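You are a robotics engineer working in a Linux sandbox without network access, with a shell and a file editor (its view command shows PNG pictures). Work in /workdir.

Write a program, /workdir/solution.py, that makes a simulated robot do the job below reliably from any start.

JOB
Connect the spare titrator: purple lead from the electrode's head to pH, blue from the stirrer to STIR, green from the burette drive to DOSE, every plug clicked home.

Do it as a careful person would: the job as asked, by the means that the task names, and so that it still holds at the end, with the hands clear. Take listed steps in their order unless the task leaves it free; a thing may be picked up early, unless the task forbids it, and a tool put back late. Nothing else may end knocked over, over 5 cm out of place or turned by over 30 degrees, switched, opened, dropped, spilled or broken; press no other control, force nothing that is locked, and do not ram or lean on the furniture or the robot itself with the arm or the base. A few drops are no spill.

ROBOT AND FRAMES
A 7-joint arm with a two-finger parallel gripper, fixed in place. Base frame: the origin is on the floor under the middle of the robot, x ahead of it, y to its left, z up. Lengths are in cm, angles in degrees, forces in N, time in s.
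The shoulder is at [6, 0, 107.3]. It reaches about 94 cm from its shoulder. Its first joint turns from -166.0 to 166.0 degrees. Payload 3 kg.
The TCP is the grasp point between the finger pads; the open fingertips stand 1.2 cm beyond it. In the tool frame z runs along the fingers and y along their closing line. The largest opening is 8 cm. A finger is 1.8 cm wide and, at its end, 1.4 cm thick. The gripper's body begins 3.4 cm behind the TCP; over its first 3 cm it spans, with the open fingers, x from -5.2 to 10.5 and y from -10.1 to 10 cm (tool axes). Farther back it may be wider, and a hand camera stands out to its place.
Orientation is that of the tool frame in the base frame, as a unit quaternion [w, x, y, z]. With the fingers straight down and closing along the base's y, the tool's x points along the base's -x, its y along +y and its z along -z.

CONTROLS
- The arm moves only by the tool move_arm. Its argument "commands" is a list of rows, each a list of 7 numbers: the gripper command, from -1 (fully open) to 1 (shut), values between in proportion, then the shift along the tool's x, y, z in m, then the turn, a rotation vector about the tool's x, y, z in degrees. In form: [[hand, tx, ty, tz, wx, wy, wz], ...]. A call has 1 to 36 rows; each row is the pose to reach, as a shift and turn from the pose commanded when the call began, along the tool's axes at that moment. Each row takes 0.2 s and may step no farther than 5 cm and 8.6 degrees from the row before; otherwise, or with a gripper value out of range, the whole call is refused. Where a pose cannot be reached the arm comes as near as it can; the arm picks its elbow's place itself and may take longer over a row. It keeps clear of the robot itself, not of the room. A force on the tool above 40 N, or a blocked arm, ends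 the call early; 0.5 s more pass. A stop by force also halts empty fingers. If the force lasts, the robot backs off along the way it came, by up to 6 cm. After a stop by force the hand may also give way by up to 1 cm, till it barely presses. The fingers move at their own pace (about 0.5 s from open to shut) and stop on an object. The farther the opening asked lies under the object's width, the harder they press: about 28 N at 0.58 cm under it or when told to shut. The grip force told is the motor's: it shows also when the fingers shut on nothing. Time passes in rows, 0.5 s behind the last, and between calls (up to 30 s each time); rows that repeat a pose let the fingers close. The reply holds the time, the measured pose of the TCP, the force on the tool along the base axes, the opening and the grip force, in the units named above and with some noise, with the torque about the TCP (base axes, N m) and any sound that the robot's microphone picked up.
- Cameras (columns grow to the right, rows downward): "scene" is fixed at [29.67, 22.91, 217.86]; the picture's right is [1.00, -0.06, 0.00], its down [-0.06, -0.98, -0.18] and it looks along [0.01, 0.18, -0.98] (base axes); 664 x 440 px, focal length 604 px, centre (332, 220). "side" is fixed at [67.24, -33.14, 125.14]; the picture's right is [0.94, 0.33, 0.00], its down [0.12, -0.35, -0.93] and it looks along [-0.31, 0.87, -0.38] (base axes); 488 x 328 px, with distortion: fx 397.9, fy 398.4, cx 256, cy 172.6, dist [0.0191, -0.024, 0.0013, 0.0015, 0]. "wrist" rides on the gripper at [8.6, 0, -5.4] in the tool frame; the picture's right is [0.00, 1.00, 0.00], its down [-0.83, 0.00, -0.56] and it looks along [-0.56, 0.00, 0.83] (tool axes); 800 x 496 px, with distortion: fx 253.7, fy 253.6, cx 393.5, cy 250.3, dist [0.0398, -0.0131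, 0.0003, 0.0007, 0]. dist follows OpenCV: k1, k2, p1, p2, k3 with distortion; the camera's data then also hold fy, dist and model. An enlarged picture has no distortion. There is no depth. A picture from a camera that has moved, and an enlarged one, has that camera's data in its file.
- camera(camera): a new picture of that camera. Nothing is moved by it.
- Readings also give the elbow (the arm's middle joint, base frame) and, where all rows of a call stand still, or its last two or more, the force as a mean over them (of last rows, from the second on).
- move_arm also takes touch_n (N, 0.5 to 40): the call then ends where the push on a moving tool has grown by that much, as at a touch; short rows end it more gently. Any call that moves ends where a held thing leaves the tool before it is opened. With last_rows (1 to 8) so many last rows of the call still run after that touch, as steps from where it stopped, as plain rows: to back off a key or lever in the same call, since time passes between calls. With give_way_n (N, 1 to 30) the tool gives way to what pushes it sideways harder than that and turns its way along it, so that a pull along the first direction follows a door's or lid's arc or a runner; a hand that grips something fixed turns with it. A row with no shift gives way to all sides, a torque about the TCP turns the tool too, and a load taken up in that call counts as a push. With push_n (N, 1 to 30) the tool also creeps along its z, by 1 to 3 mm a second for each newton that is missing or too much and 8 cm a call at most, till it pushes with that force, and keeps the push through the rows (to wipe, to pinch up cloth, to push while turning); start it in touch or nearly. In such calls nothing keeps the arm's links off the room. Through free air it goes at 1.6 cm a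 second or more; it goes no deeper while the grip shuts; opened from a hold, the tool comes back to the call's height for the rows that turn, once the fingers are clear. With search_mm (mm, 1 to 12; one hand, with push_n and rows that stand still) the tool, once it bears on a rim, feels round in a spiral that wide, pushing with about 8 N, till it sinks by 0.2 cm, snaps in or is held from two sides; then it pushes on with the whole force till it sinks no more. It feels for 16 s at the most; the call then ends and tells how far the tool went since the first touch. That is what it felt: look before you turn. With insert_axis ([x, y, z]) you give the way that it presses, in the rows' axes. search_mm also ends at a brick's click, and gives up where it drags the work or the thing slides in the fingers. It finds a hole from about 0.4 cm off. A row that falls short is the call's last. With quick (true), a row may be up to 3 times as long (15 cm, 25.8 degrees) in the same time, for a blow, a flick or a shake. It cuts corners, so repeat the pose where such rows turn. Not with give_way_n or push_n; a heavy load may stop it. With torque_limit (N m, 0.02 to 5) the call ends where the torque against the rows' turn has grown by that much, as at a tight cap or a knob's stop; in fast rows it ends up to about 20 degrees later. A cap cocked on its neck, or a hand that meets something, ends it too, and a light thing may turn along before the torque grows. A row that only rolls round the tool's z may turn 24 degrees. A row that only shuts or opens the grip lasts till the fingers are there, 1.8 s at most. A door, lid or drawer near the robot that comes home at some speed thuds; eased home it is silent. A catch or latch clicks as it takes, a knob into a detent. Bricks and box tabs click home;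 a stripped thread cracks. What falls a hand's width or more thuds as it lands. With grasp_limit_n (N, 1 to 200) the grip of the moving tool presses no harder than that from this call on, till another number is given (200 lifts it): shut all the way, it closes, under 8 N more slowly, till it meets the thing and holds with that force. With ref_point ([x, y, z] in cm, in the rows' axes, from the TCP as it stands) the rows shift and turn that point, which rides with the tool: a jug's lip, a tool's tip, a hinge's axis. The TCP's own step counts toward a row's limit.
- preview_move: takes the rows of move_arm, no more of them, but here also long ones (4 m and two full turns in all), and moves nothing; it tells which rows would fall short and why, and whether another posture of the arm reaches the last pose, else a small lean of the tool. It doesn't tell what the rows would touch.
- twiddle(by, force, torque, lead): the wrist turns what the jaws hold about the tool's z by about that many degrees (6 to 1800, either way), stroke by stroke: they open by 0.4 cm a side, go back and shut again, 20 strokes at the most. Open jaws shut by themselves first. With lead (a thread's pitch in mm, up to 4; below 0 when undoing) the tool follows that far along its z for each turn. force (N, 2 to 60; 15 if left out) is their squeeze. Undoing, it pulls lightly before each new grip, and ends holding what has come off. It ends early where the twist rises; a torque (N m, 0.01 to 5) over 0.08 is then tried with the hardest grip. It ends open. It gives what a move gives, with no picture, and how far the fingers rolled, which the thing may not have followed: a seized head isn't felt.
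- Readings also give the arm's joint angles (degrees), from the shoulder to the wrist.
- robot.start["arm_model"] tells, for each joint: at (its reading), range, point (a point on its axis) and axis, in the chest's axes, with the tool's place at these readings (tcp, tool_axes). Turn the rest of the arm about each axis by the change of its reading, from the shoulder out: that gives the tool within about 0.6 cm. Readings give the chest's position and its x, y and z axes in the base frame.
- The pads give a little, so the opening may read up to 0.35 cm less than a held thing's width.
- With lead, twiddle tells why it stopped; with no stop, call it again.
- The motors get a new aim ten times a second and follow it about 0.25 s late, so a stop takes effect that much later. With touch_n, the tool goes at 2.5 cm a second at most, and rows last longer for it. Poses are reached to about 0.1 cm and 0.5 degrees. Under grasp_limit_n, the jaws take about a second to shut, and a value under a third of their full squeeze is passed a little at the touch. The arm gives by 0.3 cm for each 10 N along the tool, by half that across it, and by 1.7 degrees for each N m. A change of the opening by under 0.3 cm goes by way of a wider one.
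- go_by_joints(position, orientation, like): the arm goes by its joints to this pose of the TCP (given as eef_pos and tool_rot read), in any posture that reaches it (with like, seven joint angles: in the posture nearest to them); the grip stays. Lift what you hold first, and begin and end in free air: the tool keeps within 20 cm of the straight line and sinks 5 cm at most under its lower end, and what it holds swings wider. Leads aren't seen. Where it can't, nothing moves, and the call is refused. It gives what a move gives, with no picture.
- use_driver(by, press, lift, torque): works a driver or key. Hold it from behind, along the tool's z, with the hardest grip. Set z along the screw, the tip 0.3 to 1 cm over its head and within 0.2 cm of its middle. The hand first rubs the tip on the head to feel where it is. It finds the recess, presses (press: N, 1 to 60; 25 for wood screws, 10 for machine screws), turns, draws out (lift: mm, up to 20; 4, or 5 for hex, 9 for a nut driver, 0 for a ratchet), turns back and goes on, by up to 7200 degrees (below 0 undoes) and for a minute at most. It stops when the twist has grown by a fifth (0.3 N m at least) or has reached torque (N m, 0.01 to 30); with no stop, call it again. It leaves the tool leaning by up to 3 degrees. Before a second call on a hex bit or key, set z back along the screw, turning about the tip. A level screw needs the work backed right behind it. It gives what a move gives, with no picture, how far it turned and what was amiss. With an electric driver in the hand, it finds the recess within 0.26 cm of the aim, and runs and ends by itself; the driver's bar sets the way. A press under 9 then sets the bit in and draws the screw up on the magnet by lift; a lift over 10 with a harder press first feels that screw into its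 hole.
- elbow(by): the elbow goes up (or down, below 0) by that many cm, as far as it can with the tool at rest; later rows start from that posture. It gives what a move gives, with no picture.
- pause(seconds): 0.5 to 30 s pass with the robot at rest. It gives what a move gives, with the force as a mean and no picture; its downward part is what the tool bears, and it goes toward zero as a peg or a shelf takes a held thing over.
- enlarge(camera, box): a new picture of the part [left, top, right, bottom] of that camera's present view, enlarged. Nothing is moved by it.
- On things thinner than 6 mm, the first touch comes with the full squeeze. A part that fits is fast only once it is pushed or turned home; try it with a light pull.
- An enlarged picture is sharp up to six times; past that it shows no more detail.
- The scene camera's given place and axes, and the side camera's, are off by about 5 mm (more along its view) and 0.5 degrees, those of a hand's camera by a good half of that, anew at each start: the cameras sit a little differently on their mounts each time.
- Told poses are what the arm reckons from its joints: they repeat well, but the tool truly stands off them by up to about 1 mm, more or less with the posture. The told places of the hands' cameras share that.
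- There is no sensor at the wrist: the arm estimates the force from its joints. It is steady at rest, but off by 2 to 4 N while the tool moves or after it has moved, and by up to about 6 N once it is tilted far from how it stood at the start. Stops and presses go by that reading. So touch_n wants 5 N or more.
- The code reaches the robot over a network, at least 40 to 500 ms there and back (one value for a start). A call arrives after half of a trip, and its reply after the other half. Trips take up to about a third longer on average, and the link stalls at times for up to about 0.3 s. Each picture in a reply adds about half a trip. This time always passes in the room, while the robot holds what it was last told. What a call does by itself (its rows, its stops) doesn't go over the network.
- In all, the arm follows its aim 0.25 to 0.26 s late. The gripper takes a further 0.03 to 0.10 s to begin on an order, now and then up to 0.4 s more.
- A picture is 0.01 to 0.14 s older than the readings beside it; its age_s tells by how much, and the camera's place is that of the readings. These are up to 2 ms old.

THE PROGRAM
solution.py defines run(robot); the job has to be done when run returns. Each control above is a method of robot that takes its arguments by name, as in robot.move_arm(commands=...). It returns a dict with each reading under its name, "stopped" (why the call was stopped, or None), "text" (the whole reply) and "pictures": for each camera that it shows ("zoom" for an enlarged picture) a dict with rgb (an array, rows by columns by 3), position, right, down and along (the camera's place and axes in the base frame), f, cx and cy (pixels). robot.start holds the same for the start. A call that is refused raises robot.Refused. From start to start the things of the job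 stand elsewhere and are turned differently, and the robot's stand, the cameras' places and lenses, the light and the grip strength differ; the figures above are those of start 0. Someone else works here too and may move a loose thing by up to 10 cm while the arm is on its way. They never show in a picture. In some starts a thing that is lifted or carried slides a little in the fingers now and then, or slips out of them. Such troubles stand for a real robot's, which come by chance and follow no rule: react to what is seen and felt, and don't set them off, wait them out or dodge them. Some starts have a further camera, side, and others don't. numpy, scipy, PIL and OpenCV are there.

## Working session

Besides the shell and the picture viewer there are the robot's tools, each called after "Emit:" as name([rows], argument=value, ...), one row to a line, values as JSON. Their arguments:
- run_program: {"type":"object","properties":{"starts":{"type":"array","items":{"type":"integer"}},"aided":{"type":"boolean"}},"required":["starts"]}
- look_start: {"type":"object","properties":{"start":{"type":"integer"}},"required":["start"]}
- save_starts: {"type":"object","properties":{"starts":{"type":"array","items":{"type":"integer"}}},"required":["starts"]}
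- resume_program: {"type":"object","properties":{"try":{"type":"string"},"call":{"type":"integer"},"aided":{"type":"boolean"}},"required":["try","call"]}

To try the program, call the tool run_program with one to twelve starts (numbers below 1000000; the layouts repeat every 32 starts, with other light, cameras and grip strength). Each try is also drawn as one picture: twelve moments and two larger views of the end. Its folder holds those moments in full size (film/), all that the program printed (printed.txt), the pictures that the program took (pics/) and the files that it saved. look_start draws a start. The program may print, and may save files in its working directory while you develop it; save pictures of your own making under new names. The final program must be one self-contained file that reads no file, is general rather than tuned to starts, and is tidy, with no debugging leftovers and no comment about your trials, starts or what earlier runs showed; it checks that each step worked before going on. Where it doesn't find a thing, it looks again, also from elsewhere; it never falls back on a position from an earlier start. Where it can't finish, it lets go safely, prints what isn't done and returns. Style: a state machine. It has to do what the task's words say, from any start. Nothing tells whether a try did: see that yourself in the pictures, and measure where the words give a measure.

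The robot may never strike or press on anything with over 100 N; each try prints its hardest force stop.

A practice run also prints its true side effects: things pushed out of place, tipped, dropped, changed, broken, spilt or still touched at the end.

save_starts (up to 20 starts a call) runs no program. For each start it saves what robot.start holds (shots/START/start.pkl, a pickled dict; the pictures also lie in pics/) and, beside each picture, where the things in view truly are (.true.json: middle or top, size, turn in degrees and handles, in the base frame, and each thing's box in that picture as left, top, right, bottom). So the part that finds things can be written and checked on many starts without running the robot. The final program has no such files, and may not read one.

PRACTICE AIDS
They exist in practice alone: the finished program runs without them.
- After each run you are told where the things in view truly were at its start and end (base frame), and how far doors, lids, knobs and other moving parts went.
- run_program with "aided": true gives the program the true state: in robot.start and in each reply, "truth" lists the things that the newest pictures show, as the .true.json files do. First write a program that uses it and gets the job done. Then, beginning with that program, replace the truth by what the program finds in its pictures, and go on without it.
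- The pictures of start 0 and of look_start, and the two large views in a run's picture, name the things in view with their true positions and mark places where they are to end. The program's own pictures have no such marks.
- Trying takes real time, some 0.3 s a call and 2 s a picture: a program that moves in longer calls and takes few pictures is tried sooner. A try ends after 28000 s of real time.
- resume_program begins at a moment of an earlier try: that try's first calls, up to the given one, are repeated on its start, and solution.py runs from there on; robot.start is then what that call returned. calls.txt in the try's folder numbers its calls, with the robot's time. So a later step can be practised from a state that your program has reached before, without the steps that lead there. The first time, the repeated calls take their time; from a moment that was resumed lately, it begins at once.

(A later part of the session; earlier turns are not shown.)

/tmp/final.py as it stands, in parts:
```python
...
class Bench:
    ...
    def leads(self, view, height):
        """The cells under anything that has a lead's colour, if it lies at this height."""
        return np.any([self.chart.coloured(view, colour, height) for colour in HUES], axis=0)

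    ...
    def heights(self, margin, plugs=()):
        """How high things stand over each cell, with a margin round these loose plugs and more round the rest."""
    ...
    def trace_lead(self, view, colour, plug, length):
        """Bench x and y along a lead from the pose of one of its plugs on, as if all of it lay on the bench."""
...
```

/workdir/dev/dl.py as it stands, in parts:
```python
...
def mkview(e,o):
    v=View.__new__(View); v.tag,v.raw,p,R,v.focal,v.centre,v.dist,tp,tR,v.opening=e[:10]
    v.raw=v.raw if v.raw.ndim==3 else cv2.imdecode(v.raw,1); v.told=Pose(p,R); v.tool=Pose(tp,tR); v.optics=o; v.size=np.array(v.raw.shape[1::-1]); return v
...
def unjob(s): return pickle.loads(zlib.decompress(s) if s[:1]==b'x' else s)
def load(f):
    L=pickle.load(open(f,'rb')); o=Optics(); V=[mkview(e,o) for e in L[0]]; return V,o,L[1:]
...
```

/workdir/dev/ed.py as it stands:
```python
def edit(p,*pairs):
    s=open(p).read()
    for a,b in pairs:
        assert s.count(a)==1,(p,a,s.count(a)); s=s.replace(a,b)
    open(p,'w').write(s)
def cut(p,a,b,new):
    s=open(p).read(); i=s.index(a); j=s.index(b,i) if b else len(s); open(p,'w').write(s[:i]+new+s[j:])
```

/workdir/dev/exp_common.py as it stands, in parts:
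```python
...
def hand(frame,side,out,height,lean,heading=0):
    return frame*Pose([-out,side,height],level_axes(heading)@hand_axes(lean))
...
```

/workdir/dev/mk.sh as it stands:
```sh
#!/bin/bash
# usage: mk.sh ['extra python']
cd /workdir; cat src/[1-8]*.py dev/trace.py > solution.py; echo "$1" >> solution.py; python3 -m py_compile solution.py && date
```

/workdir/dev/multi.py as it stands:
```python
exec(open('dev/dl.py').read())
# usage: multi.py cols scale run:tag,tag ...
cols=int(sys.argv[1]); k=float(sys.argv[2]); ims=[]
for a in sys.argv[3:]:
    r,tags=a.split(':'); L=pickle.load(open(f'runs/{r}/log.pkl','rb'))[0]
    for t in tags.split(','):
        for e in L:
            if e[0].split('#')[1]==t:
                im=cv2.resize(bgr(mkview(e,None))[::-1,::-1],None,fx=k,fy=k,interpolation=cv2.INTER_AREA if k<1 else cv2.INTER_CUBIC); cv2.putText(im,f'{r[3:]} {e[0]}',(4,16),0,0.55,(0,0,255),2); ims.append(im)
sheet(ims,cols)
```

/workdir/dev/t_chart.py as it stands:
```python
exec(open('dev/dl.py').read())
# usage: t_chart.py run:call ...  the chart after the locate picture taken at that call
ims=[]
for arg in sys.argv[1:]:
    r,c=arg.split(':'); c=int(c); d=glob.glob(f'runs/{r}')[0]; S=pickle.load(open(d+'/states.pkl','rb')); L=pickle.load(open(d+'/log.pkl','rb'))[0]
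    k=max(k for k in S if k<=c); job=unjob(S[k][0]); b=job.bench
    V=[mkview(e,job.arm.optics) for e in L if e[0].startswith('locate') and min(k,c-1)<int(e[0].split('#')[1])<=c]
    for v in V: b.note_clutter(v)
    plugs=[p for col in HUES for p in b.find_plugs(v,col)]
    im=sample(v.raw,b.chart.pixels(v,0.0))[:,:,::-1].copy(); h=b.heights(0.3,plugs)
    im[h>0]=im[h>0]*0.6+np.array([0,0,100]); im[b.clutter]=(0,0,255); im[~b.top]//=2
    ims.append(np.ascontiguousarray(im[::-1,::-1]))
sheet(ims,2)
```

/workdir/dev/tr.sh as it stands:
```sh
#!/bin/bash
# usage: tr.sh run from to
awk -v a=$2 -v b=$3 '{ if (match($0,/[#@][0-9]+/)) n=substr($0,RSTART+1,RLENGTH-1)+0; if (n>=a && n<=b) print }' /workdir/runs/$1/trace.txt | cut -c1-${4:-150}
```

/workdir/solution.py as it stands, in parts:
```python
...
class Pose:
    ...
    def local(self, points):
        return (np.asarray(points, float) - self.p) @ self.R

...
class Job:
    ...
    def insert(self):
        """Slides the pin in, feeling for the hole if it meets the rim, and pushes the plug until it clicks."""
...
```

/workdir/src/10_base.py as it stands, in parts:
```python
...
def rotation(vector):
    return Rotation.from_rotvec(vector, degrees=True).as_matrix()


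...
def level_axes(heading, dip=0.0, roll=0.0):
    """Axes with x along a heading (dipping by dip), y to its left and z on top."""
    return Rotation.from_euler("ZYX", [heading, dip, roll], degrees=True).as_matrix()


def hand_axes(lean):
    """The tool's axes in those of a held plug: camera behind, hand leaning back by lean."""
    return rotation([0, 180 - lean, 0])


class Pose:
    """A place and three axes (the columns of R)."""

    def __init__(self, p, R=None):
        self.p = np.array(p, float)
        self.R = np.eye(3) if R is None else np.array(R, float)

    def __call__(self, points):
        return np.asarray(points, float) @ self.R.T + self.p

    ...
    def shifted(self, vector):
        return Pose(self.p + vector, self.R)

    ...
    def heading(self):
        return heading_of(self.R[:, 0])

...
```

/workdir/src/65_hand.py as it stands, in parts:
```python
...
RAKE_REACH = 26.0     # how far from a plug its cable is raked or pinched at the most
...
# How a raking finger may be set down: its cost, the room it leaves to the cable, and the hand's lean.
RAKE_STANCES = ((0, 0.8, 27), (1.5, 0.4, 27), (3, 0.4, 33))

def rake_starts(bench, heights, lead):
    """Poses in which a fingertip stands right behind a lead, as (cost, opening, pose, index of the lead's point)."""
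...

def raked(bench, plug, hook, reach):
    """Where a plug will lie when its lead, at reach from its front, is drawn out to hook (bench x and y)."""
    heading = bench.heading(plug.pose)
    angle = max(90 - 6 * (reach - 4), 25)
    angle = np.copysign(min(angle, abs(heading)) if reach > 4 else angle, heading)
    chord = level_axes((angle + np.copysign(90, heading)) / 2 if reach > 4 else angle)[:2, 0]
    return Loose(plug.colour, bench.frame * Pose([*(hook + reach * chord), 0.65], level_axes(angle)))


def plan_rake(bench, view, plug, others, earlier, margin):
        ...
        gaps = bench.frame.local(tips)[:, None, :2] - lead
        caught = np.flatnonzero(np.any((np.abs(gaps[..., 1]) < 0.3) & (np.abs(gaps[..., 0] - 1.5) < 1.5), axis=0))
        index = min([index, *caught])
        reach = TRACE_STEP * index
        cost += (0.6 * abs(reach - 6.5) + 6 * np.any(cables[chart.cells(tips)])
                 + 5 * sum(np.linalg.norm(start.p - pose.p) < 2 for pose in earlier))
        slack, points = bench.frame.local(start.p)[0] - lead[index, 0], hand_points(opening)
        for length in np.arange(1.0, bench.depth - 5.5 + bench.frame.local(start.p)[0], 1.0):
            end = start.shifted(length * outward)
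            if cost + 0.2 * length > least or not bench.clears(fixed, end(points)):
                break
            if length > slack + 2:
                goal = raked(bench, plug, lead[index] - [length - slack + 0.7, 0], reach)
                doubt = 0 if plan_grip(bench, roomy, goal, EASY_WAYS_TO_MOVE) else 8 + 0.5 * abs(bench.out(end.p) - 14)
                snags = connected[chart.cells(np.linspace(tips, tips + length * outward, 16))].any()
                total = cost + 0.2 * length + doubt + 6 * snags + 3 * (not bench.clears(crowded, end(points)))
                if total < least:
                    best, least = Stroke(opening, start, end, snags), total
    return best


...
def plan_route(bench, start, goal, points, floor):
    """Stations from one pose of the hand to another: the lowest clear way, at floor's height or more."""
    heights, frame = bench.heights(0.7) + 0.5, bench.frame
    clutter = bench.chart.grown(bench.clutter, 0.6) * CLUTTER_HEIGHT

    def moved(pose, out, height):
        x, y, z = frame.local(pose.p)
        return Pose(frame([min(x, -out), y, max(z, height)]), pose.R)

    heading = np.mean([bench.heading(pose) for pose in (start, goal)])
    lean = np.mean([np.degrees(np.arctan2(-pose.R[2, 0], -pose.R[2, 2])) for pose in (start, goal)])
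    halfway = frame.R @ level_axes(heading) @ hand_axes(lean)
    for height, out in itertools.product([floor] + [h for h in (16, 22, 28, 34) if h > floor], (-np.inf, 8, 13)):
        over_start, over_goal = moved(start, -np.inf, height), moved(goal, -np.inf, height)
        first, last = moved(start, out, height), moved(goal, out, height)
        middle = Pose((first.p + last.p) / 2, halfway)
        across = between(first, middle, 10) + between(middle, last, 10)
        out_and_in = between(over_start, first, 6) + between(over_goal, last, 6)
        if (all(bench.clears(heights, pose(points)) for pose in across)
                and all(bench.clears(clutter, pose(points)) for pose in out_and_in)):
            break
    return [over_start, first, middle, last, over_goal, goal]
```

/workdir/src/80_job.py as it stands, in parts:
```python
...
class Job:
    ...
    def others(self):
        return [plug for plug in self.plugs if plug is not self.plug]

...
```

```bash
cd /workdir && dev/tr.sh 045_start136 15 92 190 | grep -v "^choose\|refit_socket\|fit_seated"; python3 dev/multi.py 2 0.9 045_start136:17,38,54,76,84,91
```

```text
locate @15 pH 
   #16 t20 move 7 u0.19 v10.04 z26.95 h0 F [1, -1, 1] w 8.0 [67, -20, -22, 149, -10, 51, 8]   
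measure @17 pH purple u-25.79 v12.10 z0.65 h-94
   #18 t25 move 13 u-24.10 v11.97 z19.60 h-94 F [1, -1, 0] w 1.92 [38, -4, -24, 146, -10, 36, 71]   
     fit_lying_plug u-25.70 v12.10 z0.66 h-94 dip -0.1 seen 0.86
grasp @19 pH 
   #20 t27 move 4 u-23.15 v13.13 z4.05 h-94 F [1, -1, -1] w 1.92 [73, 34, -53, 148, -43, 3, 119]   
     fit_lying_plug u-25.61 v12.08 z0.84 h-94 dip 0.9 seen 0.88
   #22 t29 move 1 u-23.02 v11.93 z2.88 h-94 F [-1, -1, 0] w 1.92 [70, 36, -49, 146, -38, 3, 115]   
   #23 t31 move 7 u-23.06 v11.87 z1.75 h-94 F [0, 0, -2] w 1.92 [72, 40, -48, 146, -26, 0, 106]   
   #24 t32 move 2 u-23.07 v11.87 z1.75 h-94 F [0, 1, -2] w 1.27 [72, 40, -48, 146, -26, 0, 106]   
lift @24 pH 
   #25 t33 move 2 u-23.04 v11.92 z3.71 h-94 F [0, -1, -1] w 1.27 [76, 37, -51, 148, -19, 2, 99]   
carry @25 pH 
   #26 t37 move 18 u5.02 v4.89 z10.12 h0 F [-1, -1, 0] w 1.27 [105, 32, -61, 153, -48, -31, 60]   
aim @26 pH 
     fit_held_plug [0.15, -0.01, 0.04] [0.0, -1.8, -0.4]
   #29 t40 move 4 u4.93 v4.18 z5.95 h0 F [0, -3, -1] w 1.27 [87, 33, -40, 152, -28, -32, 41]   
insert @29 pH 
   #30 t41 move 4 u5.02 v3.31 z5.93 h0 F [-3, -1, 1] w 1.27 [86, 33, -39, 151, -29, -31, 42]   
   #31 t44 move 12 u5.00 v2.55 z5.92 h0 F [-19, -3, 5] w 1.27 [84, 33, -38, 149, -30, -29, 42] snap  
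   #32 t45 move 1 u5.00 v2.57 z5.91 h0 F [-4, -1, 1] w 1.27 [85, 33, -38, 149, -30, -30, 42]   
release @32 pH 
   #33 t46 move 2 u5.00 v2.57 z5.91 h0 F [0, -1, 0] w 2.77 [85, 33, -38, 149, -30, -30, 42]   
   #34 t48 move 2 u5.04 v2.92 z11.44 h0 F [1, -2, 1] w 2.77 [89, 20, -43, 154, -30, -22, 37]   
check @34 pH 
   #35 t50 move 7 u-4.02 v4.00 z26.98 h-0 F [2, 1, 0] w 2.77 [118, -32, -74, 136, -36, 60, 22]   
locate @36 the electrode's head 
   #37 t52 move 2 u-4.02 v9.95 z26.99 h-0 F [1, -2, 1] w 2.77 [104, -40, -62, 146, -40, 62, 26]   
measure @38 the electrode's head purple u28.81 v9.60 z0.65 h95
   #39 t56 move 9 u27.28 v9.55 z19.65 h55 F [0, -2, -1] w 3.76 [156, 8, -77, 140, 17, 35, -34]   
     fit_lying_plug u28.73 v9.61 z0.66 h95 dip -0.1 seen 0.92
grasp @40 the electrode's head 
   #41 t58 move 4 u27.04 v10.40 z4.04 h55 F [0, -2, 1] w 3.76 [114, 29, -28, 135, 115, 19, -120]   
     fit_lying_plug u28.67 v9.63 z0.82 h95 dip 0.3 seen 0.48
     fit_raised_plug u28.67 v9.63 z0.80 h95 dip 0.4 seen 0.46
   #43 t61 move 1 u27.08 v9.43 z2.79 h56 F [-1, -1, 1] w 3.76 [113, 32, -28, 133, 114, 20, -120]   
   #44 t63 move 7 u27.02 v9.45 z1.55 h56 F [1, -2, 3] w 3.78 [113, 34, -28, 132, 117, 21, -122]   
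   #45 t64 move 2 u27.01 v9.44 z1.55 h55 F [0, -1, 2] w 1.81 [113, 34, -28, 132, 117, 21, -122]  stopped in row 1: the force on the tool passed its limit at 40 N (the readings are from after
lift @45 the electrode's head 
   #46 t64 move 2 u27.02 v9.45 z3.56 h55 F [0, -1, 0] w 1.29 [113, 31, -28, 133, 113, 19, -119]   
lay_down @46 the electrode's head 
     plan_spot purple u28.73 v9.61 z0.66 h95 -> u27.67 v11.01 z0.65 h72
   #47 t66 move 4 u25.51 v11.65 z3.54 h72 F [1, -2, 1] w 1.29 [111, 28, -29, 138, 105, 26, -131]   
   #48 t67 move 1 u25.53 v11.65 z2.85 h73 F [1, -3, 0] w 1.29 [110, 29, -29, 138, 105, 27, -131]   
   #49 t69 move 7 u25.56 v11.72 z1.63 h73 F [-2, -3, -1] w 1.29 [110, 31, -28, 137, 108, 27, -134]   
   #50 t70 move 2 u25.57 v11.73 z1.62 h73 F [-2, -3, -1] w 2.79 [110, 31, -28, 137, 108, 27, -134]   
   #51 t72 move 4 u25.51 v11.70 z6.61 h73 F [0, -3, 0] w 2.79 [113, 22, -31, 141, 98, 24, -125]   
locate @51 the electrode's head 
   #52 t75 move 14 u14.12 v9.96 z27.03 h-0 F [0, -1, 0] w 2.79 [74, -15, -9, 144, -3, 51, 22]   
measure @53 the electrode's head purple u28.36 v10.74 z0.65 h74
   #54 t79 move 11 u26.91 v11.15 z19.68 h74 F [0, -1, 1] w 1.88 [85, 0, -7, 143, 6, 34, -45]   
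     fit_lying_plug u28.28 v10.68 z0.65 h74 dip -0.0 seen 0.55
grasp @55 the electrode's head 
   #56 t80 move 4 u25.72 v12.42 z4.07 h73 F [-2, -2, 1] w 1.88 [70, 24, 13, 138, 100, 10, -136]   
     fit_lying_plug u28.24 v10.74 z0.78 h74 dip 0.4 seen 0.96
   #58 t82 move 1 u25.83 v11.51 z2.87 h73 F [0, -3, 0] w 1.88 [70, 26, 13, 136, 96, 10, -133]   
   #59 t84 move 7 u25.68 v11.48 z1.58 h74 F [0, -2, 1] w 1.88 [70, 29, 12, 134, 101, 10, -139]   
   #60 t85 move 2 u25.70 v11.49 z1.65 h74 F [2, -2, 0] w 1.29 [70, 29, 12, 134, 101, 10, -139]   
lift @60 the electrode's head 
   #61 t86 move 2 u25.66 v11.48 z3.61 h74 F [0, -1, -2] w 1.29 [69, 25, 13, 137, 96, 10, -133]   
carry @61 the electrode's head 
   #62 t88 move 8 u11.24 v12.20 z32.97 h74 F [0, -2, 0] w 1.29 [52, -30, 2, 152, 30, 51, -83]   
   #63 t92 move 18 u22.60 v-0.69 z24.15 h180 F [0, -2, 1] w 1.29 [43, 4, 29, 138, -132, 34, -32]   
aim @63 the electrode's head 
     fit_held_plug [0.17, 0.07, 0.22] [-0.0, -5.3, -0.2]
   #66 t95 move 4 u22.50 v-4.54 z23.10 h180 F [-2, -1, 2] w 1.29 [43, 11, 28, 134, -139, 42, -29]   
insert @66 the electrode's head 
   #67 t96 move 4 u22.47 v-4.56 z22.41 h180 F [0, -2, 4] w 1.29 [43, 12, 28, 134, -139, 43, -29]   
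   #68 t99 move 13 u22.49 v-4.59 z21.60 h180 F [-1, -4, 21] w 1.29 [43, 13, 28, 134, -140, 45, -28] snap  
   #69 t100 move 1 u22.49 v-4.61 z21.61 h180 F [1, -3, 7] w 1.29 [43, 13, 28, 134, -140, 44, -28]   
release @69 the electrode's head 
   #70 t102 move 2 u22.49 v-4.60 z21.60 h180 F [1, -3, 2] w 2.79 [43, 13, 28, 134, -140, 44, -28]   
   #71 t103 move 2 u22.49 v0.96 z21.95 h180 F [1, -3, 0] w 2.79 [44, 5, 31, 143, -137, 45, -26]   
check @71 the electrode's head 
   #72 t108 move 22 u22.47 v8.81 z26.64 h22 F [2, -2, -2] w 2.79 [42, -3, 32, 130, -3, 61, 9]   
   #73 t109 move 3 u22.51 v10.11 z27.05 h-0 F [0, -2, -2] w 2.79 [42, -11, 31, 139, 7, 51, 24]   
locate @74 the stirrer 
   #75 t110 move 2 u14.01 v9.85 z27.04 h0 F [0, -1, 0] w 2.79 [39, -16, 25, 144, 9, 51, 12]   
     plan_rake plug u34.62 v0.66 z0.64 h86 -> op 7.6 u18.35 v3.05 z1.61 h15 => u18.35 v16.05 z1.61 h15
rake @76 the stirrer blue u34.62 v0.66 z0.64 h86
   #77 t115 move 10 u18.32 v4.16 z4.12 h15 F [1, -1, 0] w 7.62 [6, 42, 50, 135, -133, 28, 109]   
   #78 t116 move 1 u18.36 v3.06 z2.72 h15 F [0, -2, 0] w 7.62 [5, 48, 51, 133, -134, 30, 106]   
   #79 t118 move 7 u18.29 v3.00 z1.68 h15 F [-1, -2, 1] w 7.62 [0, 55, 54, 133, -135, 35, 101]   
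   #80 t124 move 34 u18.27 v12.70 z1.70 h15 F [3, -4, 2] w 7.7 [-12, 61, 61, 150, -142, 49, 101] thud, thud stopped in row 28: the force on the tool changed by as much  
   #81 t126 move 4 u18.41 v10.80 z2.06 h15 F [0, -2, 1] w 7.62 [-12, 61, 62, 147, -140, 48, 100]   
   #82 t127 move 2 u18.39 v10.88 z7.11 h15 F [0, -1, 0] w 7.64 [-17, 55, 70, 151, -131, 45, 96]   
locate @82 the stirrer 
   #83 t130 move 10 u13.89 v9.94 z26.98 h-0 F [-1, 0, -1] w 7.62 [-39, 51, 109, 141, -50, 70, 57]   
     plan_rake plug u31.92 v1.52 z0.65 h52 -> op 0.0 u25.60 v4.59 z1.62 h0 => u25.60 v7.59 z1.62 h0
rake @84 the stirrer blue u31.92 v1.52 z0.65 h52
   #85 t133 move 8 u25.49 v5.59 z4.07 h-0 F [0, -2, 0] w 0.0 [14, 48, 57, 133, -112, 44, 110]   
   #86 t134 move 1 u25.61 v4.57 z2.78 h-0 F [3, -2, 1] w 0.0 [15, 51, 55, 130, -113, 44, 110]   
   #87 t136 move 7 u25.61 v4.64 z1.71 h-0 F [2, -1, 2] w 0.0 [16, 52, 54, 130, -115, 44, 111]   
   #88 t137 move 4 u25.59 v7.57 z1.61 h-0 F [1, -1, 0] w 0.0 [15, 50, 55, 134, -116, 45, 115]   
   #89 t138 move 2 u25.63 v7.58 z6.66 h-0 F [-1, -1, 0] w 0.0 [11, 43, 61, 137, -108, 43, 110]   
locate @89 the stirrer 
   #90 t140 move 8 u13.96 v9.99 z26.96 h0 F [0, -1, 0] w 0.0 [-39, 49, 109, 141, -50, 69, 56]   
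measure @91 the stirrer blue u32.14 v3.64 z0.65 h48
   #92 t142 move 5 u31.00 v5.95 z19.59 h24 F [0, -3, 1] w 2.79 [3, 46, 82, 126, -59, 57, 50]   
     fit_lying_plug u32.20 v3.55 z0.65 h48 dip -0.1 seen 0.94
```

View /workdir/view/a.png

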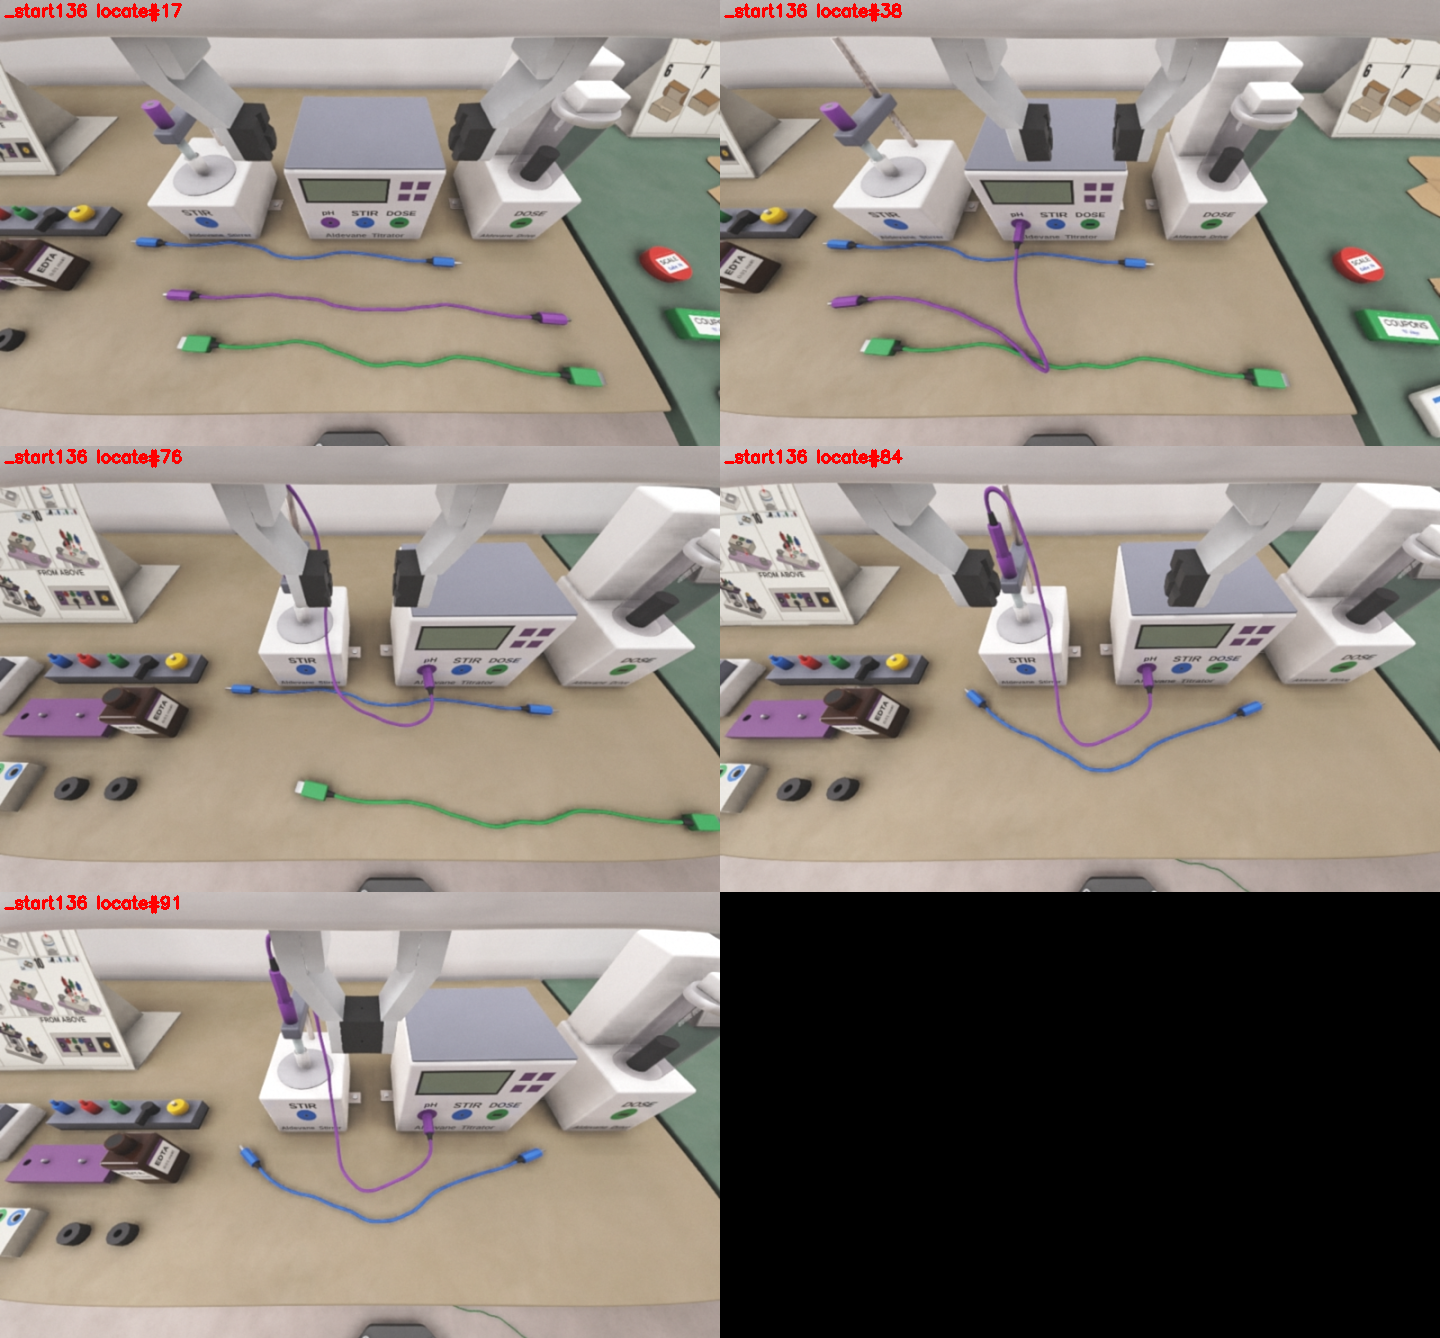

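View /workdir/runs/045_start136/film.png

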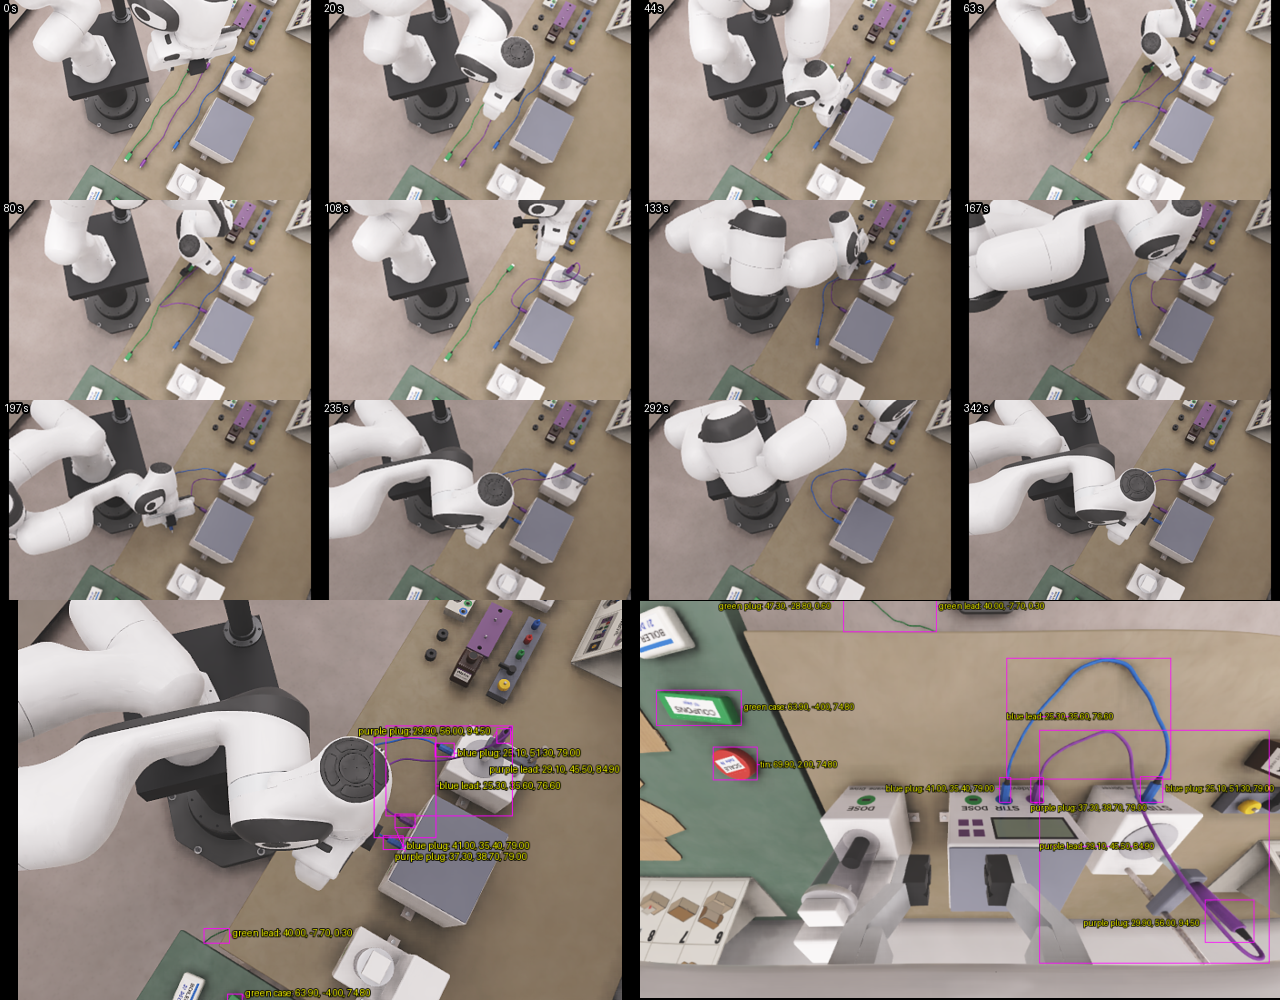

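```bash
cd /workdir && cat dev/t_rake.py; dev/tr.sh 045_start136 186 206 160; cat > /tmp/g.py <<'E'
import sys,pickle,zlib,types
sys.path.insert(0,'/workdir')
import numpy as np
import solution as S
sys.modules['__main__'].__dict__.update({k:v for k,v in S.__dict__.items() if not k.startswith('__')})
class U(pickle.Unpickler):
    def find_class(s,m,n):
        return getattr(S,n) if hasattr(S,n) and not m.startswith(('numpy','scipy','itertools','builtins')) else super().find_class(m,n)
import io
job,name=pickle.load(open('runs/045_start136/states.pkl','rb'))[76]
job=U(io.BytesIO(zlib.decompress(job))).load()
b=job.bench; op,st,en,w=job.stroke
print(name,'lean',np.degrees(np.arctan2(-st.R[2,0],-st.R[2,2])))
for p in job.plugs: print(p.colour,b.frame.local(p.pose([[1,0,0],[-4,0,0]])).round(1).tolist())
for pose in (st,en):
    q=b.frame.local(pose(S.HAND)); lo=q[q[:,2]<q[:,2].min()+0.01]; print('lowest of the camera',lo.round(2).tolist())
E
python3 /tmp/g.py
```

```text
exec(open('dev/dl.py').read())
# usage: t_rake.py run:call[:socket index] ...   what locate decides on the picture taken at that call
ims=[]
for arg in sys.argv[1:]:
    r,c,*k=arg.split(':'); c=int(c); d=glob.glob(f'runs/{r}')[0]; S=pickle.load(open(d+'/states.pkl','rb')); L=pickle.load(open(d+'/log.pkl','rb'))[0]
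    job=unjob(S[max(k for k in S if k<=c)][0]); b=job.bench; job.__dict__.pop('others',None); job.__dict__.pop('spot',None); job.taboo=None; job.plug=None; job.raked=[Pose([0,0,0])]*int(k[1]) if k[1:] else []
    if not hasattr(b,'inland'): b.inland=cv2.distanceTransform(b.top.astype(np.uint8), cv2.DIST_L2, 3) * b.chart.CELL + 0.2
    v=[mkview(e,job.arm.optics) for e in L if e[0].startswith('locate') and int(e[0].split('#')[1])<=c][-1]
    job.go_to_lookout=lambda *a:0; job.arm.look=lambda:v
    job.socket=b.sockets[int(k[0])] if k else job.socket or b.sockets[0]; job.socket.tries=0; job.last_try=8; job.twin(job.socket).tries=int(k[2]) if k[2:] else 0
    t=time.time(); st=job.locate().__name__; t=time.time()-t; im=bgr(v,1.3)
    def B(p): q=b.frame.local(p.p); return 'u%.1f v%.1f h%.0f'%(q[1],-q[0],b.heading(p))
    P=lambda pts,col,r=1:dots(im,v.project(np.array(pts)),col,1.3,r)
    txt=''
    if st=='rake':
        s=job.stroke; txt=f'op {s[0]} {B(s[1])} => {B(s[2])}'
        for side in(-1,1): P([q([0.6,side*(s[0]/2+.7),1.2]) for q in [s[1]]+between(s[1],s[2],14)],(0,0,255),2)
    elif st=='tow':
        s=job.stroke[1:3]; txt=f'{B(s[0])} => {B(s[1])}'
        for side in(-1,1): P([q([0,side*1.5,1.2]) for q in [s[0]]+between(s[0],s[1],14)],(0,0,255),2)
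    elif st=='measure':
        g=job.grip(0.3,b.cables(v,job.plug)); spot=job.taboo is not None and job.spot(g.pose.inverse()*g.aligned); txt=f'grip {B(g.pose)} z{g.pose.p[2]-74:.2f} op {g.opening:.1f}'+(f' spot {B(spot)}' if spot else '')
        P(g.pose([[x,s*(g.opening/2+y),1.2] for x in(-.8,.8) for y in(0,1.4) for s in(-1,1)]),(0,0,255))
        if spot: P(spot([[x,0,0] for x in np.arange(-3,1,.3)]),(0,255,255),2)
    print(arg,st,job.plug and job.plug.colour,job.plug and B(job.plug.pose),txt,'%.1fs'%t)
    ims.append(np.ascontiguousarray(im[::-1,::-1][280:600,150:900]))
sheet([cv2.resize(i,None,fx=.66,fy=.66,interpolation=cv2.INTER_AREA) for i in ims],3)
choose @186 DOSE 
inspect @186 DOSE 
choose @186 DOSE 
check @186 DOSE 
   #187 t266 move 4 u-9.10 v4.01 z26.99 h-0 F [1, -1, 0] w 2.81 [-53, 70, 104, 131, -66, 87, 35]   
     refit_socket [-0.03, 0.09, -0.1] [0.0, 0.0, 0.0]
     fit_seated_plug blue [-0.01, 0.0, 0.0] [14.7, 0.3, 0.0]
choose @188 STIR 
check @188 STIR 
   #189 t267 move 2 u-3.96 v3.96 z27.01 h0 F [0, -1, -1] w 2.81 [-48, 68, 105, 132, -64, 86, 40]   
     refit_socket [-0.04, 0.08, -0.04] [0.0, 0.0, 0.0]
     fit_seated_plug purple [-0.12, 0.02, 0.02] [1.9, 1.2, -3.3]
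   #191 t269 move 4 u12.04 v4.04 z26.98 h0 F [1, -1, -1] w 2.81 [-28, 63, 103, 130, -62, 82, 58]   
     refit_socket [-0.05, 0.04, -0.04] [0.0, 0.0, 0.0]
     fit_seated_plug purple [-0.12, 0.03, 0.01] [8.9, 1.3, -2.9]
   #193 t271 move 2 u4.89 v4.05 z27.00 h0 F [1, 0, -1] w 2.81 [-38, 66, 104, 132, -63, 83, 50]   
     refit_socket [-0.05, 0.01, -0.02] [0.0, 0.0, 0.0]
     fit_seated_plug purple [-0.11, 0.02, 0.01] [8.5, 0.4, -3.3]
regrip @194 pH 
   #195 t273 move 7 u5.17 v3.25 z11.30 h-0 F [0, -2, -1] w 2.81 [-41, 70, 79, 148, -122, 55, 76]   
   #196 t276 move 10 u4.87 v2.84 z5.91 h-0 F [1, -2, 1] w 2.81 [-37, 73, 70, 144, -131, 54, 79]   
   #197 t277 move 2 u4.95 v2.84 z5.93 h0 F [2, -1, 1] w 1.29 [-37, 73, 70, 144, -131, 54, 79]   
insert @197 pH 
   #198 t279 move 8 u5.04 v2.61 z5.88 h0 F [-20, -2, 2] w 1.27 [-36, 73, 70, 144, -130, 54, 79]   
   #199 t280 move 1 u5.04 v2.62 z5.85 h0 F [0, -1, 1] w 1.27 [-36, 73, 70, 144, -130, 54, 79]   
release @199 pH 
   #200 t281 move 2 u5.04 v2.62 z5.85 h0 F [1, -1, 0] w 2.77 [-36, 73, 70, 144, -130, 54, 79]   
   #201 t282 move 2 u5.04 v3.17 z11.40 h0 F [0, -3, 1] w 2.77 [-41, 70, 79, 148, -122, 55, 76]   
choose @201 pH 
check @201 pH 
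   #202 t284 move 7 u-4.00 v3.99 z27.00 h0 F [-1, 0, 0] w 2.77 [-49, 66, 104, 132, -63, 84, 40]   
     refit_socket [-0.04, -0.03, -0.05] [0.0, 0.0, 0.0]
     fit_seated_plug purple [0.01, -0.01, 0.0] [3.4, 0.5, -0.1]
choose @203 pH 
inspect @203 pH 
choose @203 pH 
check @203 pH 
   #204 t286 move 2 u-8.98 v4.06 z26.99 h-0 F [-1, 0, 0] w 2.77 [-54, 66, 104, 131, -63, 84, 34]   
     refit_socket [-0.04, 0.04, -0.13] [0.0, 0.0, 0.0]
     fit_seated_plug blue [-0.0, 0.02, 0.01] [-23.6, 0.2, 0.2]
choose @205 STIR 
check @205 STIR 
   #206 t287 move 2 u-4.01 v3.98 z26.94 h-0 F [0, -1, 0] w 2.77 [-49, 65, 104, 133, -63, 83, 40]   
     refit_socket [-0.05, 0.08, -0.04] [0.0, 0.0, 0.0]
     fit_seated_plug purple [0.01, -0.01, 0.0] [3.7, 0.4, 0.1]
rake lean 33.000000000000014
blue [[-0.6, 35.6, 0.6], [-0.9, 30.6, 0.6]]
blue [[-4.4, -14.4, 0.6], [-4.0, -9.4, 0.6]]
green [[-14.4, 22.5, 0.6], [-15.4, 17.6, 0.7]]
green [[-18.3, -27.5, 0.6], [-18.2, -22.5, 0.7]]
lowest of the camera [[-12.92, 14.35, 0.53], [-13.09, 14.98, 0.53], [-13.26, 15.61, 0.53], [-13.43, 16.24, 0.53], [-13.59, 16.87, 0.53]]
lowest of the camera [[-25.92, 14.35, 0.53], [-26.09, 14.98, 0.53], [-26.26, 15.61, 0.53], [-26.43, 16.24, 0.53], [-26.59, 16.87, 0.53]]/tmp/g.py:11: DeprecationWarning: Pickle, copy, and deepcopy support will be removed from itertools in Python 3.14.
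  job=U(io.BytesIO(zlib.decompress(job))).load()
```

```bash
cd /workdir && python3 - <<'E'
import sys; sys.path.insert(0,'dev')
from ed import *
edit('src/10_base.py',
 ('''class Pose:
''','''def lean_of(hand):
    return float(np.degrees(np.arctan2(-hand.R[2, 0], -hand.R[2, 2])))


class Pose:
'''))
edit('src/65_hand.py',
 ('''    lean = np.mean([np.degrees(np.arctan2(-pose.R[2, 0], -pose.R[2, 2])) for pose in (start, goal)])
    halfway = frame.R @ level_axes(heading) @ hand_axes(lean)
''','''    halfway = frame.R @ level_axes(heading) @ hand_axes((lean_of(start) + lean_of(goal)) / 2)
'''),
 ('''def raked(bench, plug, hook, reach):
''','''def rake_end(bench, start, length):
    """Where a stroke ends. The hand straightens on the way, so that its camera rises clear of the other leads."""
    straightening = min(2 * length, lean_of(start) - 10)
    return Pose(start.p - length * bench.frame.R[:, 0], start.R @ rotation([0, straightening, 0]))


def raked(bench, plug, hook, reach):
'''),
 ('end = start.shifted(length * outward)','end = rake_end(bench, start, length)'),
 ('doubt + 6 * snags','doubt + SNAG * snags'),
 ('RAKE_STANCES = (','SNAG = 6\nRAKE_STANCES = ('))
E
dev/mk.sh; cat dev/dl.py | head -30; A="045_start136:76:2 040_start104:74:2 040_start104:98:2 035_start85:90:2 037_start85:106:2 040_start107:81:2"; python3 -W ignore dev/t_rake.py $A; sed -i 's/^SNAG = 6/SNAG = 12/' src/65_hand.py; dev/mk.sh; python3 -W ignore dev/t_rake.py $A
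```

```text
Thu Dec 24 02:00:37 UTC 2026
import glob,pickle,sys,types,json,time
exec(''.join(open(f).read() for f in sorted(glob.glob('/workdir/src/[1-8]*.py'))))
Chart.__setstate__=lambda s,d:s.__init__(d['frame'])
_m=types.ModuleType('<run_path>'); _m.__dict__.update(globals()); sys.modules['<run_path>']=_m
def mkview(e,o):
    v=View.__new__(View); v.tag,v.raw,p,R,v.focal,v.centre,v.dist,tp,tR,v.opening=e[:10]
    v.raw=v.raw if v.raw.ndim==3 else cv2.imdecode(v.raw,1); v.told=Pose(p,R); v.tool=Pose(tp,tR); v.optics=o; v.size=np.array(v.raw.shape[1::-1]); return v
import zlib
def unjob(s): return pickle.loads(zlib.decompress(s) if s[:1]==b'x' else s)
def load(f):
    L=pickle.load(open(f,'rb')); o=Optics(); V=[mkview(e,o) for e in L[0]]; return V,o,L[1:]
def loadrun(d,call=None):
    d=glob.glob(f'/workdir/runs/{d}*')[0]
    S=pickle.load(open(d+'/states.pkl','rb')); job=unjob(S[call or max(S)][0])
    return job,[mkview(e,job.arm.optics) for e in pickle.load(open(d+'/log.pkl','rb'))[0]]
def dots(im,px,c=(0,0,255),k=1,r=1):
    for u in np.atleast_2d(px):
        if abs(u).max()<5000: cv2.circle(im,tuple(np.round(((u+.5)*k-.5)*8).astype(int).tolist()),r*8,c,-1,cv2.LINE_AA,3)
def bgr(v,k=1): return cv2.resize(np.ascontiguousarray(v.raw[:,:,::-1]),None,fx=k,fy=k,interpolation=cv2.INTER_CUBIC)
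def sheet(ims,cols,f='view/a.png'):
    H=max(i.shape[0] for i in ims);W=max(i.shape[1] for i in ims)
    ims=[np.pad(i,((0,H-i.shape[0]),(0,W-i.shape[1]),(0,0))) for i in ims]
    while len(ims)%cols: ims.append(np.zeros_like(ims[0]))
    cv2.imwrite(f,np.vstack([np.hstack(ims[i:i+cols]) for i in range(0,len(ims),cols)]))
045_start136:76:2 rake blue u34.6 v0.7 h86 op 7.6 u18.3 v3.1 h15 => u18.3 v16.1 h15 1.1s
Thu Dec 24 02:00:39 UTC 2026
045_start136:76:2 rake blue u34.6 v0.7 h86 op 7.6 u18.3 v3.1 h15 => u18.3 v16.1 h15 1.1sTraceback (most recent call last):
  File "/workdir/dev/t_rake.py", line 11, in <module>
    t=time.time(); st=job.locate().__name__; t=time.time()-t; im=bgr(v,1.3)
                      ~~~~~~~~~~^^
  File "<string>", line 1483, in locate
AttributeError: 'Arm' object has no attribute 'cramped'
Traceback (most recent call last):
  File "/workdir/dev/t_rake.py", line 11, in <module>
    t=time.time(); st=job.locate().__name__; t=time.time()-t; im=bgr(v,1.3)
                      ~~~~~~~~~~^^
  File "<string>", line 1483, in locate
AttributeError: 'Arm' object has no attribute 'cramped'
```

View /workdir/view/a.png

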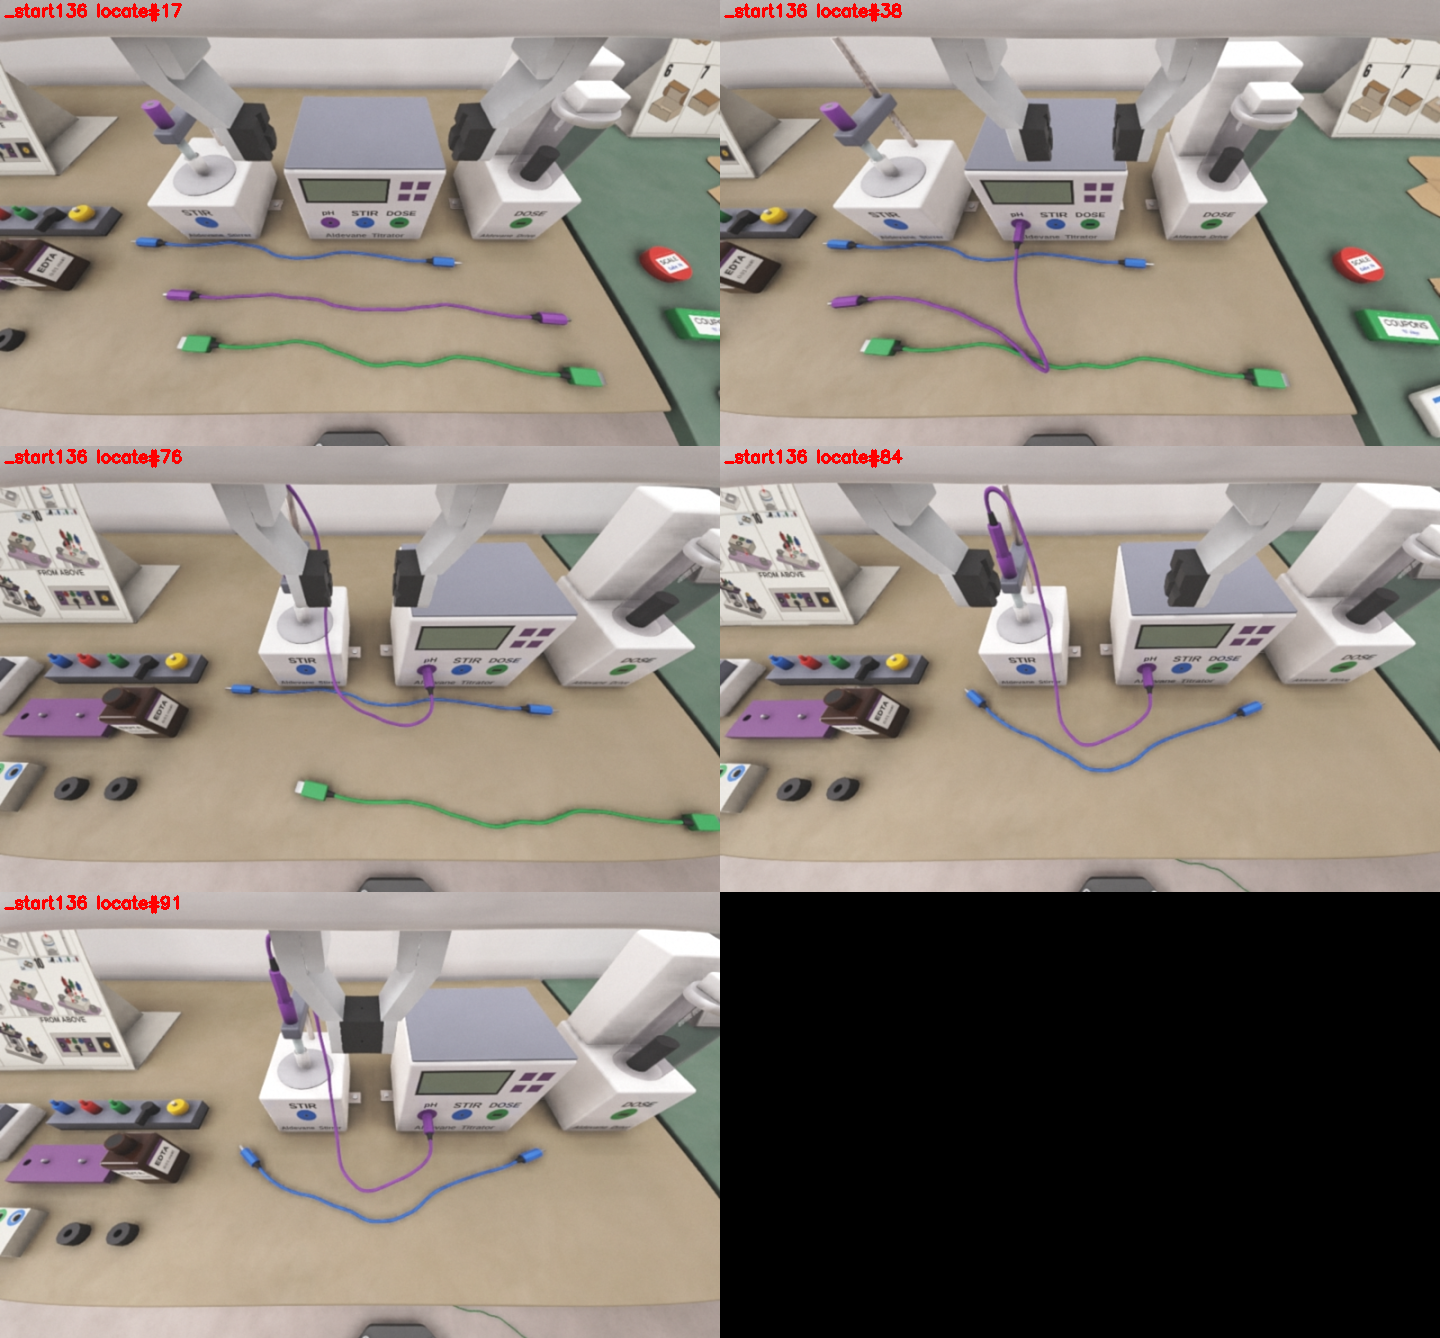

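```bash
cd /workdir && sed -i 's/job.go_to_lookout=lambda \*a:0;/job.arm.cramped=False; job.go_to_lookout=lambda *a:0;/' dev/t_rake.py && cat > dev/t_starts.py <<'E'
exec(open('dev/dl.py').read())
r,c=sys.argv[1].split(':'); c=int(c); d=f'runs/{r}'; S=pickle.load(open(d+'/states.pkl','rb')); L=pickle.load(open(d+'/log.pkl','rb'))[0]
job=unjob(S[c][0]); b=job.bench
v=[mkview(e,job.arm.optics) for e in L if e[0].startswith('locate') and int(e[0].split('#')[1])<=c][-1]
lead=b.trace_lead(v,job.plug.colour,job.plug.pose,RAKE_REACH)
for m in (0.15,-0.15):
  print('margin',m)
  for cost,op,p,i in rake_starts(b,b.heights(m,job.others()),lead):
    q=b.frame.local(p.p); print('  cost %.1f op %.1f u%.1f v%.1f h%.0f lean %.0f reach %.1f'%(cost,op,q[1],-q[0],b.heading(p),lean_of(p),i/2))
E
python3 -W ignore dev/t_starts.py 045_start136:76 | head -70; python3 -W ignore dev/t_chart.py 045_start136:76
```

```text
margin 0.15
  cost 7.0 op 7.6 u18.3 v3.1 h15 lean 33 reach 21.0
  cost 6.1 op 3.0 u10.9 v2.8 h-15 lean 33 reach 22.0
  cost 5.5 op 7.6 u17.4 v3.4 h15 lean 27 reach 22.0
  cost 6.1 op 3.0 u9.9 v3.1 h-15 lean 33 reach 23.0
margin -0.15
  cost 7.0 op 7.6 u19.3 v2.6 h15 lean 33 reach 20.0
  cost 6.1 op 3.0 u11.9 v2.5 h-15 lean 33 reach 21.0
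  cost 5.5 op 7.6 u18.3 v3.1 h15 lean 27 reach 21.0
  cost 6.1 op 3.0 u10.9 v2.8 h-15 lean 33 reach 22.0
  cost 4.0 op 7.6 u17.4 v3.0 h15 lean 27 reach 22.0
  cost 4.6 op 3.0 u9.9 v3.1 h-15 lean 27 reach 23.0
  cost 5.5 op 0.0 u11.1 v2.5 h-15 lean 33 reach 24.0
  cost 7.0 op 7.6 u6.7 v3.8 h-15 lean 33 reach 24.0
```

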